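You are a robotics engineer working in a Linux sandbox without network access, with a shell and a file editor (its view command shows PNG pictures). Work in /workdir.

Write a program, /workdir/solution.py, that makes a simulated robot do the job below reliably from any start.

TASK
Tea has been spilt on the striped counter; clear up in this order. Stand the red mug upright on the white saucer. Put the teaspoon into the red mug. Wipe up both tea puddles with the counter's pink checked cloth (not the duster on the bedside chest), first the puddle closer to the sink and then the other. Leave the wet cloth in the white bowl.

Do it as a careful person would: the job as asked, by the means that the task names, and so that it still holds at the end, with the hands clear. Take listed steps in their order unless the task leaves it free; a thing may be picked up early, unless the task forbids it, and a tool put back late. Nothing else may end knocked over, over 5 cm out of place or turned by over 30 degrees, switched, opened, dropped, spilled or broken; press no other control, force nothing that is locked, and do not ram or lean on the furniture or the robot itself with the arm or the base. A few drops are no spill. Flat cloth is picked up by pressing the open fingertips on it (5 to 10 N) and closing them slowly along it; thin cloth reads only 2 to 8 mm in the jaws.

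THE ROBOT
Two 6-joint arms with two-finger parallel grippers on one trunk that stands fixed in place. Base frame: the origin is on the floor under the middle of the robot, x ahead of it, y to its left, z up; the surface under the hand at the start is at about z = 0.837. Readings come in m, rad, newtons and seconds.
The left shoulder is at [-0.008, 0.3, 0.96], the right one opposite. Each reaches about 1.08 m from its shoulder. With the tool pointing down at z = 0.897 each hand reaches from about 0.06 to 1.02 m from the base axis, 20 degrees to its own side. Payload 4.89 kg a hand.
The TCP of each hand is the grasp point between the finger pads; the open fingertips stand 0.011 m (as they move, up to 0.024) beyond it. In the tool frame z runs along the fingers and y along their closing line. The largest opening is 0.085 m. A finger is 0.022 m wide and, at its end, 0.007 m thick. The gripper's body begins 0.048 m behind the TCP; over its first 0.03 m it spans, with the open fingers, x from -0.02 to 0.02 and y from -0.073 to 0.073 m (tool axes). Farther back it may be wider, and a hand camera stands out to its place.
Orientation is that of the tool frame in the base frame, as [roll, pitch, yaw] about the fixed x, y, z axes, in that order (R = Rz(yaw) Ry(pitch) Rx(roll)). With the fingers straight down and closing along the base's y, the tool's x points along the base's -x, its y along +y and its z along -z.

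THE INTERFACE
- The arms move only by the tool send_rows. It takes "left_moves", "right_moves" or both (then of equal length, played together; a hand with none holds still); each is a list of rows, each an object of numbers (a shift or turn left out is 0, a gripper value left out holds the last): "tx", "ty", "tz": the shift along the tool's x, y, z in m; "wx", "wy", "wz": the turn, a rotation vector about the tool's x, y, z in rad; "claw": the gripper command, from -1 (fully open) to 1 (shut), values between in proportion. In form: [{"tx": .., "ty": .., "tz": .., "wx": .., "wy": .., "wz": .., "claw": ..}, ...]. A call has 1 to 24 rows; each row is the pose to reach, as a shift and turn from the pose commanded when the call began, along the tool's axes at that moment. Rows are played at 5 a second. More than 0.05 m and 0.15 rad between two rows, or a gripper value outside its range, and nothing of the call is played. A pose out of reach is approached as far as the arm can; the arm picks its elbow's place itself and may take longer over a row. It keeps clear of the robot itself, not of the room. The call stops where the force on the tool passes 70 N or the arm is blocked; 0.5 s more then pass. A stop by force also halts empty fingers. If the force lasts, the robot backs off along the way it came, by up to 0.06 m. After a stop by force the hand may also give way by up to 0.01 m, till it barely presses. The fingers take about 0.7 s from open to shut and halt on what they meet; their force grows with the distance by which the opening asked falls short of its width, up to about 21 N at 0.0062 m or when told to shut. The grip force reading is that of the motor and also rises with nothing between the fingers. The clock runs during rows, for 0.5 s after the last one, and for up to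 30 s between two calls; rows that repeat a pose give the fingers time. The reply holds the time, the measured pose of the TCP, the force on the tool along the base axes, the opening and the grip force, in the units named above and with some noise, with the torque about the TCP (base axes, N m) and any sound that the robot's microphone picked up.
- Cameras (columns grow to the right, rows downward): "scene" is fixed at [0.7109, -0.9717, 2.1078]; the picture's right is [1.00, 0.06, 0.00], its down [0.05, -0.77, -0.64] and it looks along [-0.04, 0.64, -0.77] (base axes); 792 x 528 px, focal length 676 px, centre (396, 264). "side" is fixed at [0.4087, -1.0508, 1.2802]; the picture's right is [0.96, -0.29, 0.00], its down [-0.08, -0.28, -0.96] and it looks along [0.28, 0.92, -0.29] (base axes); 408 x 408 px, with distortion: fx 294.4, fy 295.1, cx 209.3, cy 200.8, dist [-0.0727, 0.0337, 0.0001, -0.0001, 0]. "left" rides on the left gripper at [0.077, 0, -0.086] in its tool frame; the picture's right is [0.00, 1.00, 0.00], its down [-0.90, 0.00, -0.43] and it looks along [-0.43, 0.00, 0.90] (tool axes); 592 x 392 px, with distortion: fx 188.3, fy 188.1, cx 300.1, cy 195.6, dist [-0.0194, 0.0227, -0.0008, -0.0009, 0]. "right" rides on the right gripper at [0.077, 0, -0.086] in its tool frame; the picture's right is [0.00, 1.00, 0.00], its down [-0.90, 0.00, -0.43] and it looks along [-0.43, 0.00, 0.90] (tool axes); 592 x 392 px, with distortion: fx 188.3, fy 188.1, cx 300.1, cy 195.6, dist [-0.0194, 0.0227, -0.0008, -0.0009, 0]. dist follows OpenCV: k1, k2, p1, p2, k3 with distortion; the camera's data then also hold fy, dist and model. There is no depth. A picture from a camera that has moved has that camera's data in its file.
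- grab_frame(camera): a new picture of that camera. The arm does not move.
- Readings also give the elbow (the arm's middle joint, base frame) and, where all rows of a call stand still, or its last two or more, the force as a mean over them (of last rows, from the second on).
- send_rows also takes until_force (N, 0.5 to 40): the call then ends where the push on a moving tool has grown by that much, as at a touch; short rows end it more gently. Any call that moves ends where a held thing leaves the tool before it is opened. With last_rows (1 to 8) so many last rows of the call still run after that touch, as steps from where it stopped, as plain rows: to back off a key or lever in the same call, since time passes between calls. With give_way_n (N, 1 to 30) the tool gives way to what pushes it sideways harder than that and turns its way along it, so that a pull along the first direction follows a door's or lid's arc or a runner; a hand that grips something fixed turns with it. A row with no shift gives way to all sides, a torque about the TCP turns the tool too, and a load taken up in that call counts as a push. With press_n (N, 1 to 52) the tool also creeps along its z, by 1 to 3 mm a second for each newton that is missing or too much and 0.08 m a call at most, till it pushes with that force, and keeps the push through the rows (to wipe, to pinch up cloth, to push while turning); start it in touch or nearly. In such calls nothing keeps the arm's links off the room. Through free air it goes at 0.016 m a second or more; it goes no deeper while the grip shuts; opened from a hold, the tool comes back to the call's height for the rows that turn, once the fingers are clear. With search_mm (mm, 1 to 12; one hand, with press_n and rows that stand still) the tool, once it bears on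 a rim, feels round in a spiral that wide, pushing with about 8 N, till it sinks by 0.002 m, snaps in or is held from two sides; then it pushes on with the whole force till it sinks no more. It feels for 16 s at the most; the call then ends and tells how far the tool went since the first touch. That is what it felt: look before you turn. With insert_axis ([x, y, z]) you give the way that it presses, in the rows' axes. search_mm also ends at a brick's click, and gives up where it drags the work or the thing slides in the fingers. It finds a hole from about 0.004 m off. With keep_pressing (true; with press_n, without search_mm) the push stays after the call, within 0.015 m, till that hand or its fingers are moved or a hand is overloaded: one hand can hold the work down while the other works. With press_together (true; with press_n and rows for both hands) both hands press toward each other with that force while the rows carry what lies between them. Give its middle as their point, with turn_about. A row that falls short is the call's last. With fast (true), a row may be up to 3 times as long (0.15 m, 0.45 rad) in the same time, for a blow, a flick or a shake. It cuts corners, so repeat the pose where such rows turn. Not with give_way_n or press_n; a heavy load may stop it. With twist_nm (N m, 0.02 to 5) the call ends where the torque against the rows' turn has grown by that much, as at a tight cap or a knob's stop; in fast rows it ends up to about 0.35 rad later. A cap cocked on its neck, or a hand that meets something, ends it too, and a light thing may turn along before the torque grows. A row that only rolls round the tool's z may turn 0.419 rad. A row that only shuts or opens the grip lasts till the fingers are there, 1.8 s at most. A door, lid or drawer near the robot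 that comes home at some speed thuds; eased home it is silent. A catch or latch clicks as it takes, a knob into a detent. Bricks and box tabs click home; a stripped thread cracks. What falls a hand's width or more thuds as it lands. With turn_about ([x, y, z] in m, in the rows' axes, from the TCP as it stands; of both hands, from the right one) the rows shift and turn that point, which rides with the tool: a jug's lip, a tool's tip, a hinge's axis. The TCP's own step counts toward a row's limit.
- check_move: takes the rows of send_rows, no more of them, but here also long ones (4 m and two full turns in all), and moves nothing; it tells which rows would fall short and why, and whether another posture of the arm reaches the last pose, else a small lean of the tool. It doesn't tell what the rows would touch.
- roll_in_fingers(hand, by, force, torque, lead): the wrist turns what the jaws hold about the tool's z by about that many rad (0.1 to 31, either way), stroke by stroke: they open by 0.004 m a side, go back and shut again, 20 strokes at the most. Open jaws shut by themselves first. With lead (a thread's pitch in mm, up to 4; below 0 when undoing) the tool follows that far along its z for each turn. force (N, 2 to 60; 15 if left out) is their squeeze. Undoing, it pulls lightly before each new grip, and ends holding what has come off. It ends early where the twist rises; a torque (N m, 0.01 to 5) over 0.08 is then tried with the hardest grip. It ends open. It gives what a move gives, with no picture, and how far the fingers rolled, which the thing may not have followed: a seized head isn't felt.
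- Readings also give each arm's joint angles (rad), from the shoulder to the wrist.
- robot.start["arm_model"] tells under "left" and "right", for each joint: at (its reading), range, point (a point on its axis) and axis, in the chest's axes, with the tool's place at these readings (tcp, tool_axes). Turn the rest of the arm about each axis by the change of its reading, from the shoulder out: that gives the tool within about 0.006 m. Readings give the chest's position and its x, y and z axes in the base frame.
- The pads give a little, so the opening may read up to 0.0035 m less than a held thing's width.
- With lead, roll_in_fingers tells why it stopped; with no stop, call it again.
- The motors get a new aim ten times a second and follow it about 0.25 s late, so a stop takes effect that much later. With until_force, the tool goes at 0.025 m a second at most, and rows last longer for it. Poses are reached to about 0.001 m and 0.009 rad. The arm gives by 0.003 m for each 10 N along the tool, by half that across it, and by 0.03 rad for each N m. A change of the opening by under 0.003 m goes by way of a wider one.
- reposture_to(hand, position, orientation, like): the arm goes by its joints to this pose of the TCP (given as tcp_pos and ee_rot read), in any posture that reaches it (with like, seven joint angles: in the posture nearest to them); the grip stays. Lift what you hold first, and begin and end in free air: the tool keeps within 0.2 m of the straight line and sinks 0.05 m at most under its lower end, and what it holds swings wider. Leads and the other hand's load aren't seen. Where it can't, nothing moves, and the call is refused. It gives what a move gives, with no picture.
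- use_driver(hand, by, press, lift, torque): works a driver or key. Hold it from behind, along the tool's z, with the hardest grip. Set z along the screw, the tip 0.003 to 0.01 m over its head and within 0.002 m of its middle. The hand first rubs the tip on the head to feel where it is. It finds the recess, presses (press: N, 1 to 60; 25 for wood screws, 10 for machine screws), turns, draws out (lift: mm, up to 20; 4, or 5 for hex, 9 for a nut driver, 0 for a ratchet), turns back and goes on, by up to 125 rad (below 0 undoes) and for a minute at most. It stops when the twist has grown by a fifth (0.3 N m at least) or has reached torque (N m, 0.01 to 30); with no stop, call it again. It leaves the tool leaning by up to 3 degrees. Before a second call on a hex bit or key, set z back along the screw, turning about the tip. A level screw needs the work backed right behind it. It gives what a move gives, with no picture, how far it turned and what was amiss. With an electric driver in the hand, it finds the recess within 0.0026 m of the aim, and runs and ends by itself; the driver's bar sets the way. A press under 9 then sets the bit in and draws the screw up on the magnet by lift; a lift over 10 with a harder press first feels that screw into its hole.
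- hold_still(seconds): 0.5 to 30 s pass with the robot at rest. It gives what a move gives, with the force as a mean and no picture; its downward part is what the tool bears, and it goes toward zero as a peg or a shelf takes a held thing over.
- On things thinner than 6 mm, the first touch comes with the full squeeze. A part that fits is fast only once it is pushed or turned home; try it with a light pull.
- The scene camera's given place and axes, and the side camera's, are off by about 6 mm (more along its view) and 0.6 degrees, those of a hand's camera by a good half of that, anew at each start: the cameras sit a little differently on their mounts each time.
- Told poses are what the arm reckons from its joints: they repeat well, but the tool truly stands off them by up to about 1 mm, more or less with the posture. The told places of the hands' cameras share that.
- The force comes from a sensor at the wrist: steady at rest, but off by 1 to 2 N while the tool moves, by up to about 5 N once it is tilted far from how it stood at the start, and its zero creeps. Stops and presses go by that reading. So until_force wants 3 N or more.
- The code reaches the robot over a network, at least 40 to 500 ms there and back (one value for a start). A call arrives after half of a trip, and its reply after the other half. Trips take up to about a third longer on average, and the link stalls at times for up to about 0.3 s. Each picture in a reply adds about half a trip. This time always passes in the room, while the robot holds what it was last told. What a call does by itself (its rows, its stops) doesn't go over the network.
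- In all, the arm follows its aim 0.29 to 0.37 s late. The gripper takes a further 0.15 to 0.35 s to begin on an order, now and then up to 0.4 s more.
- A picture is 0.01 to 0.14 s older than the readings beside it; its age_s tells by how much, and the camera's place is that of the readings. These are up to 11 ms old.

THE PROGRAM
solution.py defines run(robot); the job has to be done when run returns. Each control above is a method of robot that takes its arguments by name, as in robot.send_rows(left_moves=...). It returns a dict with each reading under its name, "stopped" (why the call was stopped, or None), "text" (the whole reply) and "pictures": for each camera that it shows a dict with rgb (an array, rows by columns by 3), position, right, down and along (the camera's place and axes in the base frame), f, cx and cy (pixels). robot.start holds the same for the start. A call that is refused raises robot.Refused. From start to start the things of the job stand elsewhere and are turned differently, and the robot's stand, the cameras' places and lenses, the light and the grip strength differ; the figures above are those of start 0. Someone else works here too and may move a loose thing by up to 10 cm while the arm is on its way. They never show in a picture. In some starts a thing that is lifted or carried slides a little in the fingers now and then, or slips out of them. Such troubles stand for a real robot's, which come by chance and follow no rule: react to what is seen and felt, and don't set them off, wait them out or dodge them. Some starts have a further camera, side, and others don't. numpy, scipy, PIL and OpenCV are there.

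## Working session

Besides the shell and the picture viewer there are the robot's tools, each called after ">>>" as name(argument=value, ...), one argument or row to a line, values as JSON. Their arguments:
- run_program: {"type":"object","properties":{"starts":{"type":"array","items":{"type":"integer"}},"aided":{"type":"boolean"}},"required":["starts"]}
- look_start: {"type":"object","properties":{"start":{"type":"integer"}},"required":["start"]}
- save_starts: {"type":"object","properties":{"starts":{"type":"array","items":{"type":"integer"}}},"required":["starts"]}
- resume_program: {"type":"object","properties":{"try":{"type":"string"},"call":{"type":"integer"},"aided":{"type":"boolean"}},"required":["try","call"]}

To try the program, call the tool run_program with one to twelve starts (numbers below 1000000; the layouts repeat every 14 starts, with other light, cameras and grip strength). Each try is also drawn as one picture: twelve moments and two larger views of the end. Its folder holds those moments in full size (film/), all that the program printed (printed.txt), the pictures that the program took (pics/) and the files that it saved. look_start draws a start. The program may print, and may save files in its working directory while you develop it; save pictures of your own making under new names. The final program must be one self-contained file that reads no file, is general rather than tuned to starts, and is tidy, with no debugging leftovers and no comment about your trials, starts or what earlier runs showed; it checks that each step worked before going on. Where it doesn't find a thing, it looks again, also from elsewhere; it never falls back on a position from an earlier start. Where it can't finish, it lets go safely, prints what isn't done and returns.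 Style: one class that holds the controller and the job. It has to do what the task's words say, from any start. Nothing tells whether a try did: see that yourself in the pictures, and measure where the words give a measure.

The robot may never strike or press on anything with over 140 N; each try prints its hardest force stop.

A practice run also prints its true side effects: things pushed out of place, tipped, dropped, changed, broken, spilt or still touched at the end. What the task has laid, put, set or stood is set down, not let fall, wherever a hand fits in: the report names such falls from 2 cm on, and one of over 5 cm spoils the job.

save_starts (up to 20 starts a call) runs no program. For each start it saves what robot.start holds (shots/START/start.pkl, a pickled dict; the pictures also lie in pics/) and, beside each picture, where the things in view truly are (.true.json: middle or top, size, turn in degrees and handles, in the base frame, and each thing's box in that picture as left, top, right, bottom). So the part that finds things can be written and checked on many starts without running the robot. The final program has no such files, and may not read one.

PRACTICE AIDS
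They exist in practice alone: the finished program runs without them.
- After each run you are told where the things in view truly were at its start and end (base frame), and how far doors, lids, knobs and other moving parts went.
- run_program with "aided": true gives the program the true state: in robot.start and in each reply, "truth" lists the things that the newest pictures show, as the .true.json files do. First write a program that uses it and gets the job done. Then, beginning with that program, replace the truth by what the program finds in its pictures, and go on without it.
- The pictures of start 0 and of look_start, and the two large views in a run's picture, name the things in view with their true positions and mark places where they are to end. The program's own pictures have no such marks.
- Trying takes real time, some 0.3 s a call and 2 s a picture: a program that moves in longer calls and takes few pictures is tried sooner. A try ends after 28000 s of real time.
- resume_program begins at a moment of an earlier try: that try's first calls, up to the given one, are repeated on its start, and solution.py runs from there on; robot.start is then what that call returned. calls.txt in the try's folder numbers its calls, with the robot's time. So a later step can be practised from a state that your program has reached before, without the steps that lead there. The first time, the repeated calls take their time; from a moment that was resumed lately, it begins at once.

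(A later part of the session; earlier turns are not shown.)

```bash
cd /workdir && ls && ls dev src && wc -l src/* && cat dev/build.sh && cat src/a_head.py src/b_vision.py
```

```text
dev
pics
runs
shots
solution.py
src
start0
dev:
a.png
b.png
build.sh
cal.pkl
cam.py
core0.py
data.py
e1.py
e2.py
e3.py
e4.py
e5.py
ed.py
inject.py
lg.sh
lifts.py
load.py
nocloth.py
onlycloth.py
p1.py
p2.py
p3.py
sheet.py
sp.pkl
spoon_rows.npy
t1.py
t_above.py
t_cal.py
t_dish.py
t_ik.py
t_mc.py
t_mem.py
t_mug.py
t_mug2.py
t_plan.py
t_pud.py
t_rest.py
t_slide.py
t_sp2.py
t_sp3.py
t_sp4.py
t_spoon.py
t_v.py
t_wipe.py
t_x.py
tail.py
truth.py

src:
a_head.py
b_vision.py
c_things.py
d_job.py
  151 src/a_head.py
  256 src/b_vision.py
  201 src/c_things.py
  472 src/d_job.py
 1080 total
#!/bin/bash
cd /workdir
cat src/a_head.py src/b_vision.py src/c_things.py src/d_job.py > solution.py
[ "$1" != final ] && cat dev/tail.py $1 >> solution.py
python3 -c "import ast;ast.parse(open('solution.py').read())" && wc -l solution.py
"""Clear up spilt tea: mug on the saucer, spoon in the mug, puddles wiped, cloth in the bowl.

A hand's pose is written (x, y, z, yaw, lean).  With yaw = lean = 0 the fingers point down and
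close along the base's y.  Lean tips the tool about its closing line: above 0 the camera swings
under the hand, below 0 over it.  Everything is found with the two hand cameras.
"""
import itertools

import cv2
import numpy as np
from scipy import ndimage
from scipy.optimize import least_squares
from scipy.spatial.distance import cdist
from scipy.spatial.transform import Rotation

COUNTER_Z = 0.837
MUG_RADIUS, MUG_HEIGHT, MUG_WALL, MUG_FLOOR = 0.040, 0.095, 0.004, 0.008
DISH_RADIUS = 0.075
SAUCER_HEIGHT, SAUCER_WELL, BOWL_HEIGHT = 0.020, 0.009, 0.068
SPOON_LENGTH = 0.14
FULL_OPENING = 0.085
UP = np.array([0.0, 0.0, 1.0])
SIDE = {"left": 1, "right": -1}
OTHER = {"left": "right", "right": "left"}
CAMERA_PLACE = np.array([0.077, 0.0, -0.086])

# Balls (x, y, z, radius; tool frame) round the fingers, and round the knuckles, the body and the camera.
FINGER_BALLS = np.array([[0, 0.03, 0, 0.024], [0, -0.03, 0, 0.024]])
HAND_BALLS = np.array([[0, 0.04, -0.06, 0.03], [0, -0.04, -0.06, 0.03], [0, 0, -0.11, 0.058],
                       [0, 0, -0.17, 0.05], [0.083, 0, -0.097, 0.025]])

# The part of the counter within reach (centre, half sizes), and each hand's views of it; it rests at the first.
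WORKSPACE = (np.array([0.7, 0.05]), np.array([0.45, 0.65]))
OUTLOOKS = {"left": np.array([[0.48, 0.37, 1.23, 0, -0.05], [0.58, 0.33, 1.20, 0, 0.4], [0.68, 0.02, 1.14, 0, 0.1],
                              [0.53, 0.12, 1.08, 0, -0.25], [0.45, -0.02, 1.06, -1.8, -0.1]]),
            "right": np.array([[0.45, -0.62, 1.25, 0, 0], [0.52, -0.32, 1.22, 0, -0.1], [0.64, -0.22, 1.20, 0, 0.45],
                               [0.53, -0.05, 1.08, 0, -0.25], [0.45, 0.08, 1.06, 1.8, -0.1]])}


# ---------------------------------------------------------------------------------- geometry

def wrap(angle):
    return (angle + np.pi) % (2 * np.pi) - np.pi


def norm(vectors):
    return np.linalg.norm(vectors, axis=-1)


def unit(vectors):
    return vectors / np.maximum(norm(vectors), 1e-9)[..., None]


def heading(angle):
    """Level unit vectors at these angles from the base's x."""
    return np.stack([np.cos(angle), np.sin(angle), np.zeros_like(angle)], -1)


def at_height(xy, height):
    """Points so high above the counter."""
    xy = np.asarray(xy, float)[..., :2]
    return np.concatenate([xy, np.full(xy.shape[:-1] + (1,), COUNTER_Z + height)], -1)


def tool_axes(pose):
    """Rotation matrices of poses; the columns are the tool's x, y and z."""
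    yaw, lean = pose[..., 3], pose[..., 4, None]
    closing = heading(yaw + np.pi / 2)
    along = heading(yaw) * np.sin(lean) - UP * np.cos(lean)
    return np.stack([np.cross(closing, along), closing, along], -1)


def fingertip_reach(opening):
    """How far the fingertips stand beyond the TCP."""
    return 0.024 - 0.013 * (opening / FULL_OPENING) ** 2.5


def balls(centres, radius):
    """Rows of (x, y, z, radius)."""
    centres = np.asarray(centres, float)
    return np.concatenate([centres, np.broadcast_to(radius, centres.shape[:-1])[..., None]], -1)


def poses_at(points, yaw, lean):
    """Poses from TCP places, yaws and leans that broadcast together."""
    return np.stack(np.broadcast_arrays(*np.moveaxis(np.asarray(points, float), -1, 0), yaw, lean), -1)


def raised(poses, by):
    return poses + np.multiply.outer(by, [0, 0, 1, 0, 0])


def from_tool(poses, vector):
    """A vector of the tool frame in the base's axes."""
    return (tool_axes(poses) @ np.asarray(vector, float)[..., None])[..., 0]


def placed(poses, tool_balls):
    """Where balls that ride with the tool are at these poses."""
    return balls(poses[..., None, :3] + tool_balls[:, :3] @ np.swapaxes(tool_axes(poses), -1, -2), tool_balls[:, 3])


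def combinations(*choices):
    """Every combination of the choices, one flat array for each."""
    return [values.ravel() for values in np.meshgrid(*choices, indexing="ij")]


def between(*poses, steps=6):
    """Poses along the straight ways from each of these (candidate, 5) arrays to the next."""
    poses = np.broadcast_arrays(*map(np.atleast_2d, poses))
    return np.concatenate([np.linspace(a, b, steps, axis=1) for a, b in zip(poses, poses[1:])], 1)


def arm_shape(hand, poses):
    """Balls round the hand and wrist, and how near the arm is to a limit (0 easy, 1 at the limit)."""
    inward = -SIDE[hand]
    shoulder = np.array([0.06, 0.42 * SIDE[hand], 0.96])
    axes = tool_axes(poses)
    wrist = poses[..., :3] - 0.242 * axes[..., 2]
    out = (wrist - shoulder)[..., :2]
    swing = np.arctan2(out[..., 1], out[..., 0]) - inward * np.arcsin(np.minimum(0.134 / norm(out), 1))
    hinge = heading(swing + np.pi / 2)
    link = unit(np.cross(axes[..., 2], hinge))
    knuckle = wrist - 0.1 * link
    forearm_end = knuckle - inward * 0.134 * hinge
    roll = np.arctan2(-(link * axes[..., 1]).sum(-1), -(link * axes[..., 0]).sum(-1))
    roll = poses[..., 3] - swing + wrap(roll - poses[..., 3] + swing)
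    limits = [(norm(forearm_end - shoulder) - 0.765) / 0.045, (0.36 - norm(out)) / 0.13, (np.abs(roll) - 2.5) / 0.48,
              (np.abs(swing) - 1.2) / 0.4, (np.abs((hinge * axes[..., 2]).sum(-1)) - 0.7) / 0.2]
    joints = np.stack([wrist, knuckle, forearm_end], -2)
    return np.concatenate([placed(poses, HAND_BALLS), balls(joints, 0.075)], -2), np.max(limits, 0).clip(0)


def gaps(first, second):
    """The least gap between each set of balls in the first and the balls of the second."""
    batches = np.array_split(first.reshape(-1, 4)[:, :3], 1 + first.size // 20000)
    distances = np.concatenate([(cdist(batch, second[:, :3]) - second[:, 3]).min(1) for batch in batches])
    return (distances.reshape(first.shape[:-1]) - first[..., 3]).min(-1)


def require(condition, trouble):
    if not condition:
        raise RuntimeError(trouble)


def easiest(strain, cost, what):
    """Index of the cheapest choice that the arm can manage."""
    require(strain.min() < 1, f"{what} is out of reach")
    return np.argmin(np.where(strain < 1, cost + 2 * strain ** 2, np.inf))


# ---------------------------------------------------------------------------------- pictures

def project(pic, points):
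    """Pixels of base-frame points; far outside the picture for those behind the camera."""
    rays = points - pic["position"]
    depth = np.maximum(rays @ pic["along"], 1e-4)
    x, y = rays @ pic["right"] / depth, rays @ pic["down"] / depth
    k1, k2, p1, p2, k3 = pic["dist"]
    r2 = np.minimum(x * x + y * y, 5.0)
    radial = 1 + r2 * (k1 + r2 * (k2 + r2 * k3)) + np.clip(2 * (p1 * y + p2 * x), -0.1, 0.1)
    u = (x * radial + p2 * r2) * pic["f"] + pic["cx"]
    v = (y * radial + p1 * r2) * pic["fy"] + pic["cy"]
    return np.clip(np.stack([u, v], -1), -9999, 9999)


def on_plane(pic, pixels, height=0.0):
    """Where the rays of these pixels meet the level plane so high above the counter."""
    lens = np.array([[pic["f"], 0, pic["cx"]], [0, pic["fy"], pic["cy"]], [0, 0, 1]])
    flat = cv2.undistortPoints(np.reshape(pixels, (-1, 1, 2)).astype(float), lens, pic["dist"])[:, 0]
    rays = flat[:, :1] * pic["right"] + flat[:, 1:] * pic["down"] + pic["along"]
    drop = COUNTER_Z + height - pic["position"][2]
    return (pic["position"] + rays * drop / np.minimum(rays[:, 2:], -0.02))[:, :2]


def sample(image, pixels):
    """The image's values at these pixels; NaN outside it."""
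    flat = pixels.reshape(-1, 2).astype(np.float32)
    padded = np.pad(flat, ((0, -len(flat) % 512), (0, 0))).reshape(-1, 512, 2)
    values = cv2.remap(image, padded, None, cv2.INTER_LINEAR, borderValue=(np.nan,) * 4)
    return values.reshape((-1,) + image.shape[2:])[:len(flat)].reshape(pixels.shape[:-1] + image.shape[2:])


def blur(image, sigma):
    """Gaussian blur that leaves NaN (unseen) pixels out."""
    seen = np.isfinite(image)
    total = cv2.GaussianBlur(np.where(seen, image, 0).astype(np.float32), (0, 0), sigma)
    weight = cv2.GaussianBlur(seen.astype(np.float32), (0, 0), sigma)
    return np.where(seen, total / np.maximum(weight, 1e-6), np.nan).astype(np.float32)


def mean_under(image, stencil, least_seen=0.6):
    """The image's mean under a stencil at every place; NaN where too little of it is seen."""
    seen = np.isfinite(image)
    stencil = (stencil / stencil.sum()).astype(np.float32)
    total, weight = (cv2.filter2D(layer.astype(np.float32), -1, stencil, borderType=cv2.BORDER_CONSTANT)
                     for layer in (np.where(seen, image, 0), seen))
    return np.where(weight > least_seen, total / np.maximum(weight, 1e-6), np.nan)


def remounted(pic, error):
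    """The picture with its camera shifted and turned along and about its own axes."""
    axes = np.stack([pic["right"], pic["down"], pic["along"]], 1)
    right, down, along = (axes @ Rotation.from_rotvec(error[3:6]).as_matrix()).T
    return {**pic, "position": pic["position"] + axes @ error[:3], "right": right, "down": down, "along": along}


def prepared(frame, opening):
    """Adds "tone" to a hand camera's frame: log colour, 0 for the lit counter, NaN behind the gripper."""
    pic = {"fy": frame["f"], "dist": np.zeros(5), **frame}
    pic.update({key: np.asarray(pic[key], float) for key in ("position", "right", "down", "along", "dist")})
    tone = np.log(np.asarray(pic["rgb"], np.float32) + 8)
    rows, columns = tone.shape[:2]
    share = opening / FULL_OPENING
    tip_row, tip_half = pic["cy"] + 5 + 16 * share ** 2.5, 24 + 68 * share
    outline = [(pic["cx"] - tip_half, tip_row), (pic["cx"] + tip_half, tip_row),
               (columns, rows - 35), (columns, rows), (0, rows), (0, rows - 35)]
    hidden = cv2.fillPoly(np.zeros((rows, columns), np.uint8), [np.int32(outline)], 1) > 0
    shown = tone[~hidden][::7]
    pale = shown[np.ptp(shown, axis=1) < 0.6]
    tone -= np.median(pale[pale[:, 1] >= np.median(pale[:, 1])], axis=0)
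    return {**pic, "whole_tone": tone, "tone": np.where(hidden[..., None], np.float32("nan"), tone)}


def plane_grid(centre, half_size, cell, height=0.0):
    """A level grid of points; its rows go along x, its columns along y."""
    half_x, half_y = np.broadcast_to(half_size, 2)
    xs, ys = np.arange(-half_x, half_x, cell), np.arange(-half_y, half_y, cell)
    return at_height(np.stack(np.meshgrid(centre[0] + xs, centre[1] + ys, indexing="ij"), -1), height)


def peaks(score, spacing, count):
    """Indices of the highest local maxima."""
    score = np.nan_to_num(score, nan=-np.inf)
    found = np.argwhere((score == ndimage.maximum_filter(score, spacing)) & np.isfinite(score))
    return [tuple(index) for index in found[np.argsort(-score[tuple(found.T)])[:count]]]


def matched_pixels(first, second):
    """Pairs of pixels that show the same bit of the counter's grain in two views."""
    cell, patch, slack = 0.0015, 16, 16
    grid = plane_grid((first["position"] + second["position"]) / 2, 0.33, cell)
    tops = [sample(pic["tone"], project(pic, grid))[..., 1] for pic in (first, second)]
    tops = [np.clip(blur(top, 1.0) - blur(top, 3.0), -0.08, 0.08) for top in tops]
    edge, matches = patch + slack, []
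    for i, j in itertools.product(range(edge, len(grid) - edge, 18), repeat=2):
        piece = tops[0][i - patch:i + patch + 1, j - patch:j + patch + 1]
        around = tops[1][i - edge:i + edge + 1, j - edge:j + edge + 1]
        if np.isnan(piece).any() or np.isnan(around).any():
            continue
        fit = cv2.matchTemplate(around, piece, cv2.TM_CCOEFF_NORMED)
        summit = np.argwhere(fit > 0.6 * abs(fit.max()))
        if fit.max() > 0.55 and np.ptp(summit, axis=0).max() <= 6:
            shift = np.average(summit, axis=0, weights=fit[tuple(summit.T)] - 0.6 * fit.max()) - slack
            matches.append((project(first, grid[i, j]), project(second, grid[i, j] + cell * np.append(shift, 0))))
    return np.reshape(matches, (-1, 2, 2))


def mount_error(pics):
    """How a hand camera sits off its told place, so that its views of the counter agree."""
    pairs = [(a, b, matched_pixels(a, b)) for a, b in itertools.combinations(pics, 2)]
    spread = np.array([0.004] * 3 + [0.007] * 3)

    def misfit(scaled, tolerance):
        terms = [scaled]
        for a, b, pixels in pairs:
            if len(pixels):
                gaps = (on_plane(remounted(a, scaled * spread), pixels[:, 0])
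                        - on_plane(remounted(b, scaled * spread), pixels[:, 1]))
                terms.append((gaps / np.hypot(1, norm(gaps) / tolerance)[:, None]).ravel() / 0.001)
        return np.concatenate(terms)

    scaled = np.zeros(6)
    for tolerance in (0.02, 0.005, 0.0015):
        scaled = least_squares(misfit, scaled, args=(tolerance,)).x
    return scaled * spread


def edge_steps(pic, field, pieces, gap=1.3):
    """How sharply the field changes across each short piece of a curve; NaN where it is hidden."""
    pixels = project(pic, pieces)
    across = unit(np.gradient(pixels, axis=-2))[..., ::-1] * [gap, -gap]
    step = sample(field, pixels + across) - sample(field, pixels - across)
    return norm(step.reshape(pixels.shape[:-1] + (-1,)).mean(-2))


def fit_outline(pic, field, outline, guess, span, contrast, steps=7):
    """Moves a model outline onto the field's edges; gives its parameters and its pieces' edge steps."""
    best, span = np.array(guess, float), np.array(span, float)
    lattice = np.array(list(itertools.product(np.linspace(-1, 1, steps), repeat=len(best))))
    for gap in (3.0, 2.0, 1.5, 1.0, 1.0):
        tried = best + span * lattice
        found = edge_steps(pic, blur(field, gap / 2), outline(tried), gap)
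        best = tried[np.nansum(found / (found + contrast), axis=1).argmax()]
        span *= 0.45
    return best, edge_steps(pic, field, outline(best[None]))[0]


def in_pieces(start, end, count):
    """A range cut into so many short runs of five values."""
    return start + (end - start) * (np.arange(count * 5).reshape(count, 5) + 0.5) / (count * 5)


# ---------------------------------------------------------------------------------- the things

def redness(tone):
    """1 for the mug's red, 0 for the counter, the pink cloth and brown wood."""
    red, green, blue = np.moveaxis(tone, -1, 0)
    return np.clip((red - np.maximum(green, blue) - np.abs(green - blue) - 0.03) / 0.4, 0, 1)


def rosy(tone):
    """Pixels of the red mug or the pink cloth."""
    smooth = blur(tone, 1.0)
    return (smooth[..., 0] - smooth[..., 1] > 0.25) & (smooth[..., 2] - smooth[..., 1] > -0.03)


def mug_outline(pic, feet, axes):
    """Rim, foot and sides of mugs with these foot centres and axes, as this camera sees them."""
    to_camera = pic["position"] - feet
    to_camera -= axes * (to_camera * axes).sum(-1, keepdims=True)
    side = np.arccos(np.minimum(MUG_RADIUS / norm(to_camera), 0.95))[:, None, None]
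    front, flank, feet, axes = (v[:, None, None] for v in (unit(to_camera), np.cross(axes, unit(to_camera)), feet, axes))

    def wall(angle, height, radius=MUG_RADIUS):
        angle, height = (v[..., None] for v in np.broadcast_arrays(angle + 0 * side, height))
        return feet + axes * height + radius * (front * np.cos(angle) + flank * np.sin(angle))

    heights = in_pieces(0.012, MUG_HEIGHT, 4)
    return np.concatenate([wall(in_pieces(-np.pi, np.pi, 16), MUG_HEIGHT, MUG_RADIUS - 0.0025),
                           wall(side * in_pieces(-0.9, 0.9, 6), 0.004, MUG_RADIUS - 0.001),
                           wall(side, heights), wall(-side, heights)], 1)


def handle_points(foot, angle):
    """The middle line of the mug's handle."""
    arc = np.linspace(-1.3, 1.3, 11)[:, None]
    out = heading(np.asarray(angle))[..., None, :]
    return foot + out * (MUG_RADIUS + 0.033 * np.cos(arc)) + UP * (0.052 + 0.029 * np.sin(arc))


def handle_heading(pic, foot):
    """The side of the mug on which red shows beside its body."""
    red = redness(pic["whole_tone"])
    red[np.isnan(pic["tone"][..., 0]) & (pic["whole_tone"][..., 0] < -1.2)] = np.nan
    body = cv2.convexHull(np.int32(project(pic, mug_outline(pic, foot[None], UP[None])).reshape(-1, 2)))
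    red[ndimage.binary_dilation(cv2.fillPoly(np.zeros(red.shape, np.uint8), [body], 1), iterations=2)] = np.nan
    angles = np.radians(np.arange(-180, 180, 4.0))
    votes = np.nansum(sample(red, project(pic, handle_points(foot, angles))) - 0.3, axis=1)
    return angles[sum(ndimage.gaussian_filter1d(votes, width, mode="wrap") / width for width in (1, 6)).argmax()]


def find_mug(pics, near, within, saucer):
    """The upright red mug: (x, y, heading of its handle, height of its foot over the counter), or None."""
    sightings = []
    for pic in pics:
        red = redness(pic["tone"])
        for patch in patches(ndimage.binary_closing(blur(red, 1.0) > 0.85, iterations=3))[:3]:
            place = np.median(on_plane(pic, np.argwhere(patch)[:, ::-1], MUG_HEIGHT / 2), axis=0)
            place += 0.03 * unit(place - pic["position"][:2])
            if patch.sum() < 60 or (np.abs(place - near[:2]) > np.add(within, 0.05)).any():
                continue
            height = SAUCER_WELL if saucer is not None and norm(place - saucer) < DISH_RADIUS else 0.0
            place, steps = fit_outline(pic, red, lambda places: mug_outline(pic, at_height(places, height), UP[None]),
                                       place, (0.055, 0.055), 0.4, steps=27)
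            if np.sum(steps > 0.15) >= 10:
                foot = at_height(place, height)
                sightings.append((norm(foot - pic["position"]) / np.sum(steps > 0.15),
                                  np.array([*place, handle_heading(pic, foot), height])))
    return nearest(sightings)


def whiteness(tone):
    """High for white china, lit or shaded; low for the beige counter and for dark or coloured things."""
    red, green, blue = np.moveaxis(tone, -1, 0)
    limit = np.minimum(green + 1.1, 0.45 - 2 * np.abs(red - green))
    return np.clip(np.minimum(blue - red, limit), -0.08, 0.25)


def find_dish(pics, near, within, height):
    """Centre of the white dish whose rim is so high (the saucer or the bowl), or None."""
    cell = 0.004
    grid = plane_grid(near, np.add(within, 0.1), cell, height)
    radius = np.hypot(*np.mgrid[-24:25, -24:25]) * cell
    ring = heading(in_pieces(0, 2 * np.pi, 36))

    def rim(places, out=0.0):
        return at_height(places, height - 0.001)[..., None, None, :] + (DISH_RADIUS + out) * ring

    best, most = None, 0.55
    for pic in pics:
        field = np.dstack([2 * whiteness(pic["tone"]), pic["tone"][..., 1]])
        field[ndimage.binary_dilation(rosy(pic["tone"]), iterations=2)] = np.nan
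        top = sample(blur(field, 1.0), project(pic, grid))[..., 0]
        score = (mean_under(top, (radius > 0.05) & (radius < 0.072), 0.2)
                 - mean_under(top, (radius > 0.078) & (radius < 0.096), 0.2))
        score[(np.abs(grid[..., :2] - near[:2]) > within).any(-1)] = np.nan
        for index in peaks(score, 9, 4):
            place, steps = fit_outline(pic, field, rim, grid[index][:2], (0.015, 0.015), 0.2, steps=11)
            inner, outer = (sample(field, project(pic, rim(place, out)))[..., 0].mean(1) for out in (-0.004, 0.004))
            seen = np.isfinite(steps + inner + outer)
            share = np.sum((inner - outer > 0.06) & (steps > 0.08)) / (max(seen.sum(), 12) + 6)
            if share > most:
                best, most = place, share
    return best
```

```bash
cd /workdir && cat src/c_things.py
```

```text
def spoon_shape():
    """The spoon's outline [side, handle or bowl, point] as (along towards the bowl, across, up)."""
    along = np.linspace(-0.067, 0.018, 20)
    handle = np.stack([along, np.interp(along, [-0.07, -0.045, 0.0], [0.0028, 0.0034, 0.0024]),
                       np.interp(along, [-0.07, 0.01], [0.003, 0.01])], -1)
    angle = np.linspace(0.07, 2.75, 20)
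    bowl = np.stack([0.0472 + 0.0228 * np.cos(angle), 0.0142 * np.sin(angle) * (1 - 0.1 * np.cos(angle)),
                     np.full_like(angle, 0.011)], -1)
    return np.array([handle, bowl]) * np.array([[1, 1, 1], [1, -1, 1]])[:, None, None]


def lying_spoon(places, points):
    """Points of the spoon's own frame, for spoons lying at these (x, y, heading of the bowl)."""
    axes = np.stack([heading(places[:, 2]), heading(places[:, 2] + np.pi / 2), np.tile(UP, (len(places), 1))], 1)
    return (at_height(places, 0.0)[:, None] + points.reshape(-1, 3) @ axes).reshape((-1,) + points.shape)


def steel_signs(pic, grid):
    """Top-view layers: edge direction (two), edge strength, light, greyness, and being unlike the counter."""
    top = sample(pic["tone"], project(pic, grid))
    light, (red, green, blue) = blur(top[..., 1], 0.8), np.moveaxis(blur(top, 1.5), -1, 0)
    edge = (np.gradient(light, axis=0) + 1j * np.gradient(light, axis=1)) ** 2
    edge /= np.nan_to_num(np.abs(edge)) + 2 * np.median(np.append(np.abs(edge)[np.isfinite(edge)], 0.001)) + 1e-6
    unlike = np.maximum(np.abs(red - green) - 0.1, -1.25 - green)
    return np.dstack([edge.real, edge.imag, np.abs(edge), np.clip(light, -1.2, 0.3),
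                      np.clip(blue - 1.05 * green, -0.03, 0.12), np.clip(10 * unlike, 0, 1)])


def seen_mean(values, axis):
    """Mean of the seen values, drawn towards 0 where under half of them are seen."""
    return np.nansum(values, axis) / np.maximum(np.isfinite(values).sum(axis), values.shape[axis] / 2)


def spoon_like_places(edges, grid, cell, shape, normals):
    """The places where the edge directions best follow both sides of a spoon's handle and bowl."""
    margin, bins = int(0.075 / cell), 12
    facing = [blur(np.nan_to_num(edges @ heading(2 * np.pi * k / bins)[:2]), 0.8) for k in range(bins)]
    angles, scores = np.radians(np.arange(0, 360, 3.0)), []
    for angle in angles:
        shifts = np.rint(lying_spoon(np.array([[0, 0, angle]]), shape)[0, ..., :2] / cell).astype(int)
        layers = np.rint((normals + angle) / np.pi * bins).astype(int) % bins
        sums = np.array([sum(facing[k][margin + i:i - margin:2, margin + j:j - margin:2]
                             for (i, j), k in zip(shifts[part], layers[part])) for part in np.ndindex(2, 2)])
        scores.append(sums.min(0) + sums.mean(0))
    scores, centres = np.array(scores), grid[margin:-margin:2, margin:-margin:2]
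    return [[*centres[i, j, :2], angles[scores[:, i, j].argmax()]] for i, j in peaks(scores.max(0), 7, 25)]


def find_spoon(pics, near, within):
    """The lying teaspoon: (x, y, heading of its bowl), or None.  Less proof is asked where it is expected."""
    cell = 0.00125
    grid = plane_grid(near, np.add(within, 0.08), cell, 0.009)
    signs, views = np.zeros((2,) + grid.shape[:2] + (6,), np.float32)
    for layers in (steel_signs(pic, grid) for pic in pics):
        signs += np.nan_to_num(layers)
        views += np.isfinite(layers)
    signs /= np.maximum(views, len(pics) / 2)
    signs[signs[..., 2] == 0] = np.nan
    shape = spoon_shape()
    tangents = np.gradient(shape, axis=2)
    normals = np.arctan2(tangents[..., 1], tangents[..., 0]) + np.pi / 2
    probes = np.array([shape, shape * [1, 0.5, 1], shape + np.sign(shape) * [0, 0.008, 0]])

    def merit(places):
        values = sample(signs, (lying_spoon(places, probes) - grid[0, 0])[..., 1::-1] / cell)
        double = 2 * (places[:, 2, None, None, None, None] + normals)
        values[..., 0] = values[..., 0] * np.cos(double) + values[..., 1] * np.sin(double)
        outline, inside, outside = seen_mean(values, 4).reshape(len(places), 3, 4, -1).transpose(1, 3, 2, 0)
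        aligned, darker, greyer = outline[0], outside[3] - inside[3], inside[4] - outside[4]
        return (0.65 * aligned.mean(0) + 0.4 * aligned.min(0) + 3.5 * greyer.min(0) + 2.5 * greyer[::2].mean(0)
                + 0.35 * darker.min(0) + 0.4 * outside[2].min(0) - 0.3 * outside[5].max(0))

    nudges = np.array(list(itertools.product((-1, 0, 1), repeat=3))) * [1, 1, 20]
    expected = [near] if len(near) == 3 else []
    places = np.array(expected + spoon_like_places(signs[..., :2], grid, cell, shape, normals))
    for step in (0.003, 0.002, 0.0015, 0.001, 0.0005):
        tried = places[:, None] + step * nudges
        merits = merit(tried.reshape(-1, 3)).reshape(len(places), -1)
        places = tried[np.arange(len(places)), merits.argmax(1)]
    needed = np.where(bool(expected) & (norm(places[:, :2] - near[:2]) < 0.015), 0.42, 0.55 + 0.17 / len(pics))
    surplus = merits.max(1) - needed
    return places[surplus.argmax()] if surplus.max() > 0 else None


def patches(mask):
    """The mask's connected patches, the largest first."""
    labels, _ = ndimage.label(mask)
    return [labels == 1 + label for label in np.argsort(-np.bincount(labels.ravel())[1:])[:8]]


def fringe(patch):
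    """A narrow band round the patch."""
    return ndimage.binary_dilation(patch, iterations=7) & ~ndimage.binary_dilation(patch, iterations=3)


def tea_stain(tone):
    """About 0.19 on tea and 0 on clean counter, lit or shaded; NaN on everything else."""
    red, green, blue = np.moveaxis(tone, -1, 0)
    stain = green - blue + 0.06 * green
    return np.where((green > -1.3) & (np.abs(red - green - 0.04) < 0.11) & (np.abs(stain - 0.1) < 0.22), stain, np.nan)


def pink(tone):
    """Pixels of checked cloth."""
    red, green, blue = np.moveaxis(tone, -1, 0)
    return (red - green > 0.12) & (blue - green > 0.33 * (red - green)) & (red > blue) & (red > -1.5)


def top_view(pic, grid):
    return sample(blur(pic["tone"], 0.8), project(pic, grid))


def nearest(sightings):
    """Of (distance, what was seen) pairs, what was seen from nearest; None if there are none."""
    return min(sightings, key=lambda sighting: sighting[0])[1] if sightings else None


def find_puddles(pics, near, within):
    """The points of each of the two puddles, from the nearest picture that shows both whole, or None."""
    cell = 0.003
    grid, sightings = plane_grid(near, within, cell), []
    for pic in pics:
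        stain = tea_stain(top_view(pic, grid))
        puddles = [grid[patch][:, :2] for patch in patches(ndimage.binary_opening(stain > 0.09))
                   if patch.sum() * cell ** 2 > 0.001 and np.mean(stain[fringe(patch)] < 0.07) > 0.8]
        if len(puddles) >= 2:
            distance = max(norm(at_height(points.mean(0), 0.0) - pic["position"]) for points in puddles[:2])
            sightings.append((distance, puddles[:2]))
    return nearest(sightings)


def tea_left(pic, puddle):
    """The points in and round a puddle's place where tea still shows, or that are out of sight."""
    grid = plane_grid(puddle.mean(0), 0.12, 0.003)
    top = sample(blur(pic["tone"], 1.5), project(pic, grid))
    stain, light = tea_stain(top), top[..., 1]
    distance = cdist(grid.reshape(-1, 3)[:, :2], puddle).min(1).reshape(stain.shape)
    dry = np.isfinite(stain) & (distance > 0.01)
    require(dry.sum() > 100, "the counter round the puddle is not to be seen")
    stain -= np.polyval(np.polyfit(light[dry], stain[dry], 1), light)
    stripes = np.minimum(np.median(np.nan_to_num(stain), axis=1, keepdims=True), 0.03)
    unseen = ndimage.binary_opening(np.isnan(stain) & (distance < 0.003), iterations=3)
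    return grid[((stain - stripes > 0.05) & (distance < 0.035)) | unseen][:, :2]


def cloth_in_bowl(pic, bowl):
    """True if a view from above shows the cloth, and nearly all of it within the bowl's rim."""
    grid = plane_grid(bowl, 0.12, 0.003, BOWL_HEIGHT)
    from_middle = norm(grid[pink(top_view(pic, grid))][:, :2] - bowl)
    print("INBOWL", len(from_middle), np.mean(from_middle < DISH_RADIUS))
    return len(from_middle) > 300 and np.mean(from_middle < DISH_RADIUS) > 0.9


def find_cloth(pics, near, within):
    """The points of the pink cloth that has the counter round it (the duster has not), or None."""
    cell = 0.003
    grid, sightings = plane_grid(near, np.add(within, 0.1), cell, 0.015), []
    for pic in pics:
        top = top_view(pic, grid)
        counter = (np.abs(tea_stain(top)) < 0.25) & (top[..., 1] > -0.9)
        for patch in patches(ndimage.binary_closing(pink(top), iterations=3)):
            band = fringe(patch)
            if patch.sum() * cell ** 2 > 0.005 and counter[band].mean() > 0.45 and np.isfinite(top[band]).mean() > 0.9:
                sightings.append((norm(grid[patch].mean(0) - pic["position"]), grid[patch][:, :2]))
    return nearest(sightings)


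def find_sink(pics, near, within):
    """Opposite corners of the sink, a large dark grey patch, from the view most nearly above it, or None."""
    cell = 0.005
    grid, sightings = plane_grid(near, within, cell), []
    for pic in pics:
        top = top_view(pic, grid)
        grey = ndimage.binary_closing((top[..., 1] < -0.45) & (np.ptp(top, axis=-1) < 0.2), iterations=2)
        for patch in patches(ndimage.binary_opening(grey, np.ones((21, 21)))):
            if patch.sum() * cell ** 2 > 0.06 and np.mean(top[patch][:, 1] < -0.8) > 0.4:
                corners = np.percentile(grid[patch][:, :2], (0.5, 99.5), axis=0)
                sightings.append((norm(grid[patch].mean(0) - pic["position"]), corners))
    return nearest(sightings)


def change_in_mug(before, after, mug):
    """The share of the mug's opening that differs between two pictures taken from one place."""
    grid = plane_grid(mug, 0.05, 0.001, mug[3] + MUG_HEIGHT)
    old, new = (np.nan_to_num(top_view(pic, grid)[..., 1]) for pic in (before, after))
    inside = norm(grid[..., :2] - mug[:2]) < MUG_RADIUS - 0.008
    new -= np.median((new - old)[inside])
    excess = np.maximum(new - ndimage.maximum_filter(old, 7), ndimage.minimum_filter(old, 7) - new)
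    return np.mean(excess[inside] > 0.1)


def find_bottles(pics):
    """Balls round whatever stands tall and is green, blue or yellow in every view that shows it."""
    points = np.concatenate([plane_grid(pics[0]["position"], 0.45, 0.01, height).reshape(-1, 3)
                             for height in np.arange(0.03, 0.3, 0.01)])
    red, green, blue = np.array([top_view(pic, points) for pic in pics]).T
    gaudy = (green > -1.8) & ((green - red > 0.3) | ((green - blue > 0.7) & (red - green < 0.4)))
    points = points[(gaudy | np.isnan(green)).all(1) & (gaudy.sum(1) >= 2)]
    return balls(np.unique(np.round(points / 0.025), axis=0) * 0.025, 0.025)
```

```bash
cd /workdir && sed -n 1,260p src/d_job.py
```

```text
# ---------------------------------------------------------------------------------- the job

class TeaCleanup:
    """The arms' controller and the job.  A step that goes wrong raises RuntimeError and is tried again."""

    def __init__(self, robot):
        self.robot = robot
        self.state = robot.start
        self.mount = {}
        self.seen = {}
        self.bottles = np.zeros((0, 4))
        self.load = {hand: np.zeros((0, 4)) for hand in SIDE}
        self.taken = {}
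        self.surveys = 0
        self.empty_mug = None

    # ------------------------------------------------------------------------------ moving

    def pose(self, hand):
        axes = Rotation.from_euler("xyz", self.state[f"{hand}_ee_rot"]).as_matrix()
        joints = self.state[f"{hand}_joint angles"]
        wound = SIDE[hand] * (joints[6] - joints[0])
        yaw = wound + wrap(np.arctan2(-axes[0, 1], axes[1, 1]) - wound)
        return poses_at(self.state[f"{hand}_tcp_pos"], yaw, np.arctan2(-axes[2, 0], -axes[2, 2]))

    def opening(self, hand):
        return max(self.state[f"{hand}_opening"], 0.0)

    def play(self, hand, poses, opening=None, **options):
        """Sends the hand through the poses, a row each.  True if it stopped at the touch asked for."""
        for first in range(0, len(poses), 24):
            part = slice(first, first + 24)
            axes = Rotation.from_euler("xyz", self.state[f"{hand}_ee_rot"]).as_matrix()
            columns = [(poses[part, :3] - self.state[f"{hand}_tcp_pos"]) @ axes,
                       Rotation.from_matrix(axes.T @ tool_axes(poses[part])).as_rotvec()]
            if opening is not None:
                columns.append(np.clip(1 - 2 * np.broadcast_to(opening, len(poses))[part] / FULL_OPENING, -1, 1))
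            rows = [dict(zip(("tx", "ty", "tz", "wx", "wy", "wz", "claw"), row))
                    for row in np.column_stack(columns).tolist()]
            self.state = self.robot.send_rows(**{f"{hand}_moves": rows}, **options)
            if self.state["stopped"]:
                require("as much as was asked" in self.state["stopped"], self.state["stopped"])
                return True
        return False

    def move(self, hand, *goals, speed=0.23, wait=0, **options):
        """Goes in straight lines through the goals and waits there for so many rows."""
        poses = [self.pose(hand)]
        for goal in goals:
            way = goal - poses[-1]
            rows = int(np.ceil(max(norm(way[:3]) / (0.2 * speed), norm(way[3:]) / 0.13)))
            poses.extend(np.linspace(poses[-1], goal, rows + 1)[1:])
        return self.play(hand, np.array(poses[1:] + poses[-1:] * wait or poses), **options)

    def touch(self, hand, goal, force):
        """Creeps towards the goal.  True if something was met on the way."""
        return self.move(hand, goal, speed=0.04, until_force=force)

    def obstacles(self, hand, ignore=()):
        """Balls round the other hand, at rest, and round what is known to stand on the counter."""
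        resting = OUTLOOKS[OTHER[hand]][0]
        found = [self.bottles, arm_shape(OTHER[hand], resting)[0], placed(resting, FINGER_BALLS)]
        ring = heading(np.radians(np.arange(0, 360, 20)))
        for name, radius, height, thickness in (("saucer", 0.064, 0.008, 0.012), ("bowl", 0.063, 0.056, 0.012),
                                                ("bowl", 0.04, 0.025, 0.025), ("mug", 0.035, 0.05, 0.038),
                                                ("mug", 0.03, 0.11, 0.03)):
            if name in self.seen and name not in ignore:
                found.append(balls(at_height(self.seen[name], height) + radius * ring, thickness))
        return np.concatenate(found)

    def strain(self, hand, ways, ignore=(), carried=np.zeros((0, 4))):
        """For each way (a run of poses): 0 if easy, 1 or more if beyond the arm or into something."""
        shape, limits = arm_shape(hand, ways)
        shape = np.concatenate([shape, placed(ways, carried)], -2)
        room = gaps(shape, self.obstacles(hand, ignore))
        return np.maximum(limits, 1 - room / 0.04).max(1)

    def travel(self, hand, goal, lowest=1.0, ignore=(), **options):
        """Goes to the goal, rising as far as needed to pass over what stands in between."""
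        self.rest(OTHER[hand])
        heights = np.arange(lowest, 1.2, 0.02)
        start, end = (raised(pose, np.maximum(heights - pose[2], 0)) for pose in (self.pose(hand), goal))
        carried = np.concatenate([FINGER_BALLS, self.load[hand]])
        best = np.argmin(self.strain(hand, between(start, end, steps=20), ignore, carried) ** 2 + 3 * heights)
        self.move(hand, start[best], end[best], goal, **options)

    def rest(self, hand):
        """Takes the hand up and out of the way."""
        pose, home = self.pose(hand), OUTLOOKS[hand][0]
        if norm(pose - home) > 0.05:
            self.move(hand, raised(pose, max(1.06 - pose[2], 0)), raised((pose + home) / 2, 0.03), home,
                      opening=FULL_OPENING)

    def take(self, hand, name, load):
        """Shuts the fingers on the thing, which these balls stand for from now on."""
        self.move(hand, opening=0.0, wait=2)
        pose = self.pose(hand)
        self.taken[hand] = name, self.seen.pop(name), pose
        self.load[hand] = balls((load[:, :3] - pose[:3]) @ tool_axes(pose), load[:, 3])
        require(self.holds(hand) and self.state[f"{hand}_grip_force"] > 8, f"the fingers have no firm hold on the {name}")

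    def holds(self, hand):
        return len(self.load[hand]) > 0 and self.opening(hand) > 0.0008

    def release(self, hand, opening, rise=0.07):
        self.move(hand, opening=np.linspace(min(self.opening(hand), opening), opening, 4), wait=4)
        self.load[hand] = np.zeros((0, 4))
        self.move(hand, raised(self.pose(hand), rise), speed=0.1)

    def let_go(self):
        """Sets what a hand still holds down where it took it, and lifts low hands clear."""
        for hand in SIDE:
            if len(self.load[hand]):
                name, place, pose = self.taken[hand]
                if self.holds(hand):
                    self.travel(hand, raised(pose, 0.03), lowest=0.9, speed=0.15)
                    self.touch(hand, pose, 3)
                self.seen[name] = place.copy()
                self.seen[name][..., :2] += (self.pose(hand) - pose)[:2]
            if len(self.load[hand]) or self.pose(hand)[2] < 0.96:
                self.release(hand, max(self.opening(hand), 0.04))

    # ------------------------------------------------------------------------------ looking

    def look(self, hand):
        frame = self.robot.grab_frame(camera=hand)["pictures"][hand]
        return remounted(prepared(frame, self.opening(hand)), self.mount.get(hand, np.zeros(6)))

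    def find(self, name, pics, near, within):
        """Looks for the thing in the pictures and notes where it is.  True if they show it."""
        finders = {"mug": lambda *where: find_mug(*where, self.seen.get("saucer")),
                   "saucer": lambda *where: find_dish(*where, SAUCER_HEIGHT),
                   "bowl": lambda *where: find_dish(*where, BOWL_HEIGHT),
                   "spoon": find_spoon, "cloth": find_cloth, "sink": find_sink, "puddles": find_puddles}
        found = finders[name](pics, near, within)
        if found is not None:
            self.seen[name] = found
        return found is not None

    def survey(self, *names):
        """Looks over the whole counter, each time from other places; the first time also sets the cameras right."""
        self.let_go()
        pics, aside = [], (0.0, 0.07, -0.07)[self.surveys % 3]
        self.surveys += 1
        for hand in SIDE:
            views = []
            for pose in [OUTLOOKS[hand][0], *(OUTLOOKS[hand][1:] + [0, aside, 0, 0, 0])]:
                self.travel(hand, pose, wait=1, opening=FULL_OPENING)
                views.append(self.look(hand))
            if hand not in self.mount:
                self.mount[hand] = mount_error(views)
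                views = [remounted(view, self.mount[hand]) for view in views]
                self.bottles = np.concatenate([self.bottles, find_bottles(views)])
            pics += views
        return all([self.find(name, pics, *WORKSPACE) for name in names])

    def where(self, name):
        require(name in self.seen or self.survey(name), f"no sight of the {name}")
        return self.seen[name]

    def view(self, hand, target, slant, distance, turn):
        """A close picture of the point, from as nearly this slant and this yaw as the arm finds easy."""
        yaw, lean = combinations(np.arange(-1.6, 1.7, 0.2), slant - 0.25 + np.arange(0, 0.8, 0.05))
        sight = tool_axes(poses_at(target, yaw, lean + 0.25))[..., 2]
        poses = poses_at(target - distance * sight, yaw, lean)
        poses[:, :3] -= from_tool(poses, CAMERA_PLACE)
        best = easiest(self.strain(hand, poses[:, None]), lean + 0.3 * np.abs(yaw - turn), "a view")
        self.travel(hand, poses[best], wait=1, opening=FULL_OPENING)
        return self.look(hand)

    def middle(self, name):
        return np.atleast_2d(self.seen[name])[:, :2].mean(0)

    def from_sink(self, points):
        return norm(points - np.clip(points, *self.seen["sink"]))

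    def locate(self, hand, name):
        """Where the thing is now: looks closely where it was, from other sides, then everywhere."""
        height, slant, distance = (0.05, 0.7, 0.26) if name == "mug" else (0.0, 0.3, 0.29)
        for _ in range(2):
            self.where(name)
            for turn in (0.0, -SIDE[hand], 0.6 * SIDE[hand]):
                expected = self.middle(name)
                pic = self.view(hand, at_height(expected, height), slant, distance, turn)
                if self.find(name, [pic], expected, 0.14) and norm(self.middle(name) - expected) < 0.03:
                    return self.seen[name]
            del self.seen[name]
        raise RuntimeError(f"no close sight of the {name}")

    def find_under(self, hand, name, within):
        """How far the thing under the open hand is from where it was last seen; looks again from higher up."""
        expected, pose = self.seen.pop(name), self.pose(hand)
        for rise in (0.0, 0.05, 0.1):
            if rise:
                self.move(hand, raised(pose, rise), wait=1)
            if self.find(name, [self.look(hand)], expected, within):
                return self.seen[name] - expected
        raise RuntimeError(f"the {name} is no longer under the hand")

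    def look_beside(self, hand, target):
        """A picture of the point, past what the hand holds, which is kept away from the sink."""
        pose = self.pose(hand)
        aside, yaw = combinations((-0.145, 0.145), np.arange(-0.9, 1.0, 0.3))
        poses = poses_at(target, yaw, pose[4])
        poses[:, :3] -= from_tool(poses, np.outer(aside, [0, 1, 0]) + [0.075, 0, 0.15])
        cost = norm(poses - pose) + 5 * np.maximum(0.1 - self.from_sink(poses[:, :2]), 0)
        best = easiest(self.strain(hand, poses[:, None], (), self.load[hand]), cost, "a view")
        self.travel(hand, poses[best], lowest=0.92, speed=0.17, wait=1)
        return self.look(hand)

    def carry_over(self, hand, dish, height, offset):
        """Brings the loaded hand to this offset from the dish, looking on arrival whether that has been moved."""
        for _ in range(4):
            place = self.seen[dish]
            self.travel(hand, offset + np.append(place, (0, 0, 0)), offset[2], (dish,), speed=0.15, wait=1)
            require(self.find(dish, [self.look(hand)], place, 0.13)
                    or self.find(dish, [self.look_beside(hand, at_height(place, height))], place, 0.13),
                    f"the {dish} is no longer under the hand")
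            if norm(self.seen[dish] - place) < 0.01:
                break
        self.move(hand, offset + np.append(self.seen[dish], (0, 0, 0)), speed=0.15)

    # ------------------------------------------------------------------------------ the mug

    def mug_grasp(self, hand, mug, saucer):
        """A pinch on the mug's rim, clear of its handle, and the yaw at which to set it on the saucer."""
        yaws = np.arange(-1.8, 1.9, 0.2)
        yaw, side, lean, end_yaw = combinations(yaws, (-1, 1), np.arange(0, 1.0, 0.1), yaws)

        def pinch(foot, turned):
            rim = foot + MUG_HEIGHT * UP + (MUG_RADIUS - MUG_WALL / 2) * heading(turned + side * np.pi / 2)
            poses = poses_at(rim - 0.015 * np.cos(lean)[:, None] * UP, turned, lean)
            poses[:, :3] -= from_tool(poses, [0, 0, 0.009])
            return poses

        grasps, ends = pinch(at_height(mug, 0.0), yaw), pinch(at_height(saucer, SAUCER_WELL), end_yaw)
        ways = np.concatenate([raised(grasps, 0.06)[:, None], between(grasps, ends, steps=8)], 1)
        from_handle = np.abs(wrap(yaw + side * np.pi / 2 - mug[2]))
        cost = 2 * lean + 0.2 * np.abs(yaw) + 0.1 * np.abs(end_yaw - yaw) + 8 * np.maximum(1.3 - from_handle, 0) ** 2
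        best = easiest(self.strain(hand, ways, ("mug", "saucer")), cost, "the mug")
        return grasps[best], end_yaw[best]

    def take_mug(self, hand, saucer):
        """Lifts the mug by its rim; gives the yaw at which to set it down."""
        for _ in range(4):
            mug = self.seen["mug"]
            grasp, end_yaw = self.mug_grasp(hand, mug, saucer)
            grasp = raised(grasp, mug[3])
            self.travel(hand, raised(grasp, 0.06), opening=0.04, wait=1, ignore=("mug",))
            if norm(self.find_under(hand, "mug", 0.14)[:2]) < 0.008:
                break
        else:
            raise RuntimeError("the views of the mug do not agree")
        self.move(hand, raised(grasp, 0.04))
        require(not self.touch(hand, grasp, 4), "a finger met the mug's rim")
        self.take(hand, "mug", balls(at_height([mug], mug[3] + MUG_HEIGHT / 2), MUG_HEIGHT / 2))
        require(self.opening(hand) < 0.02, "the fingers did not close on the mug's wall")
        self.move(hand, raised(grasp, 0.04), speed=0.06)
        return end_yaw
```

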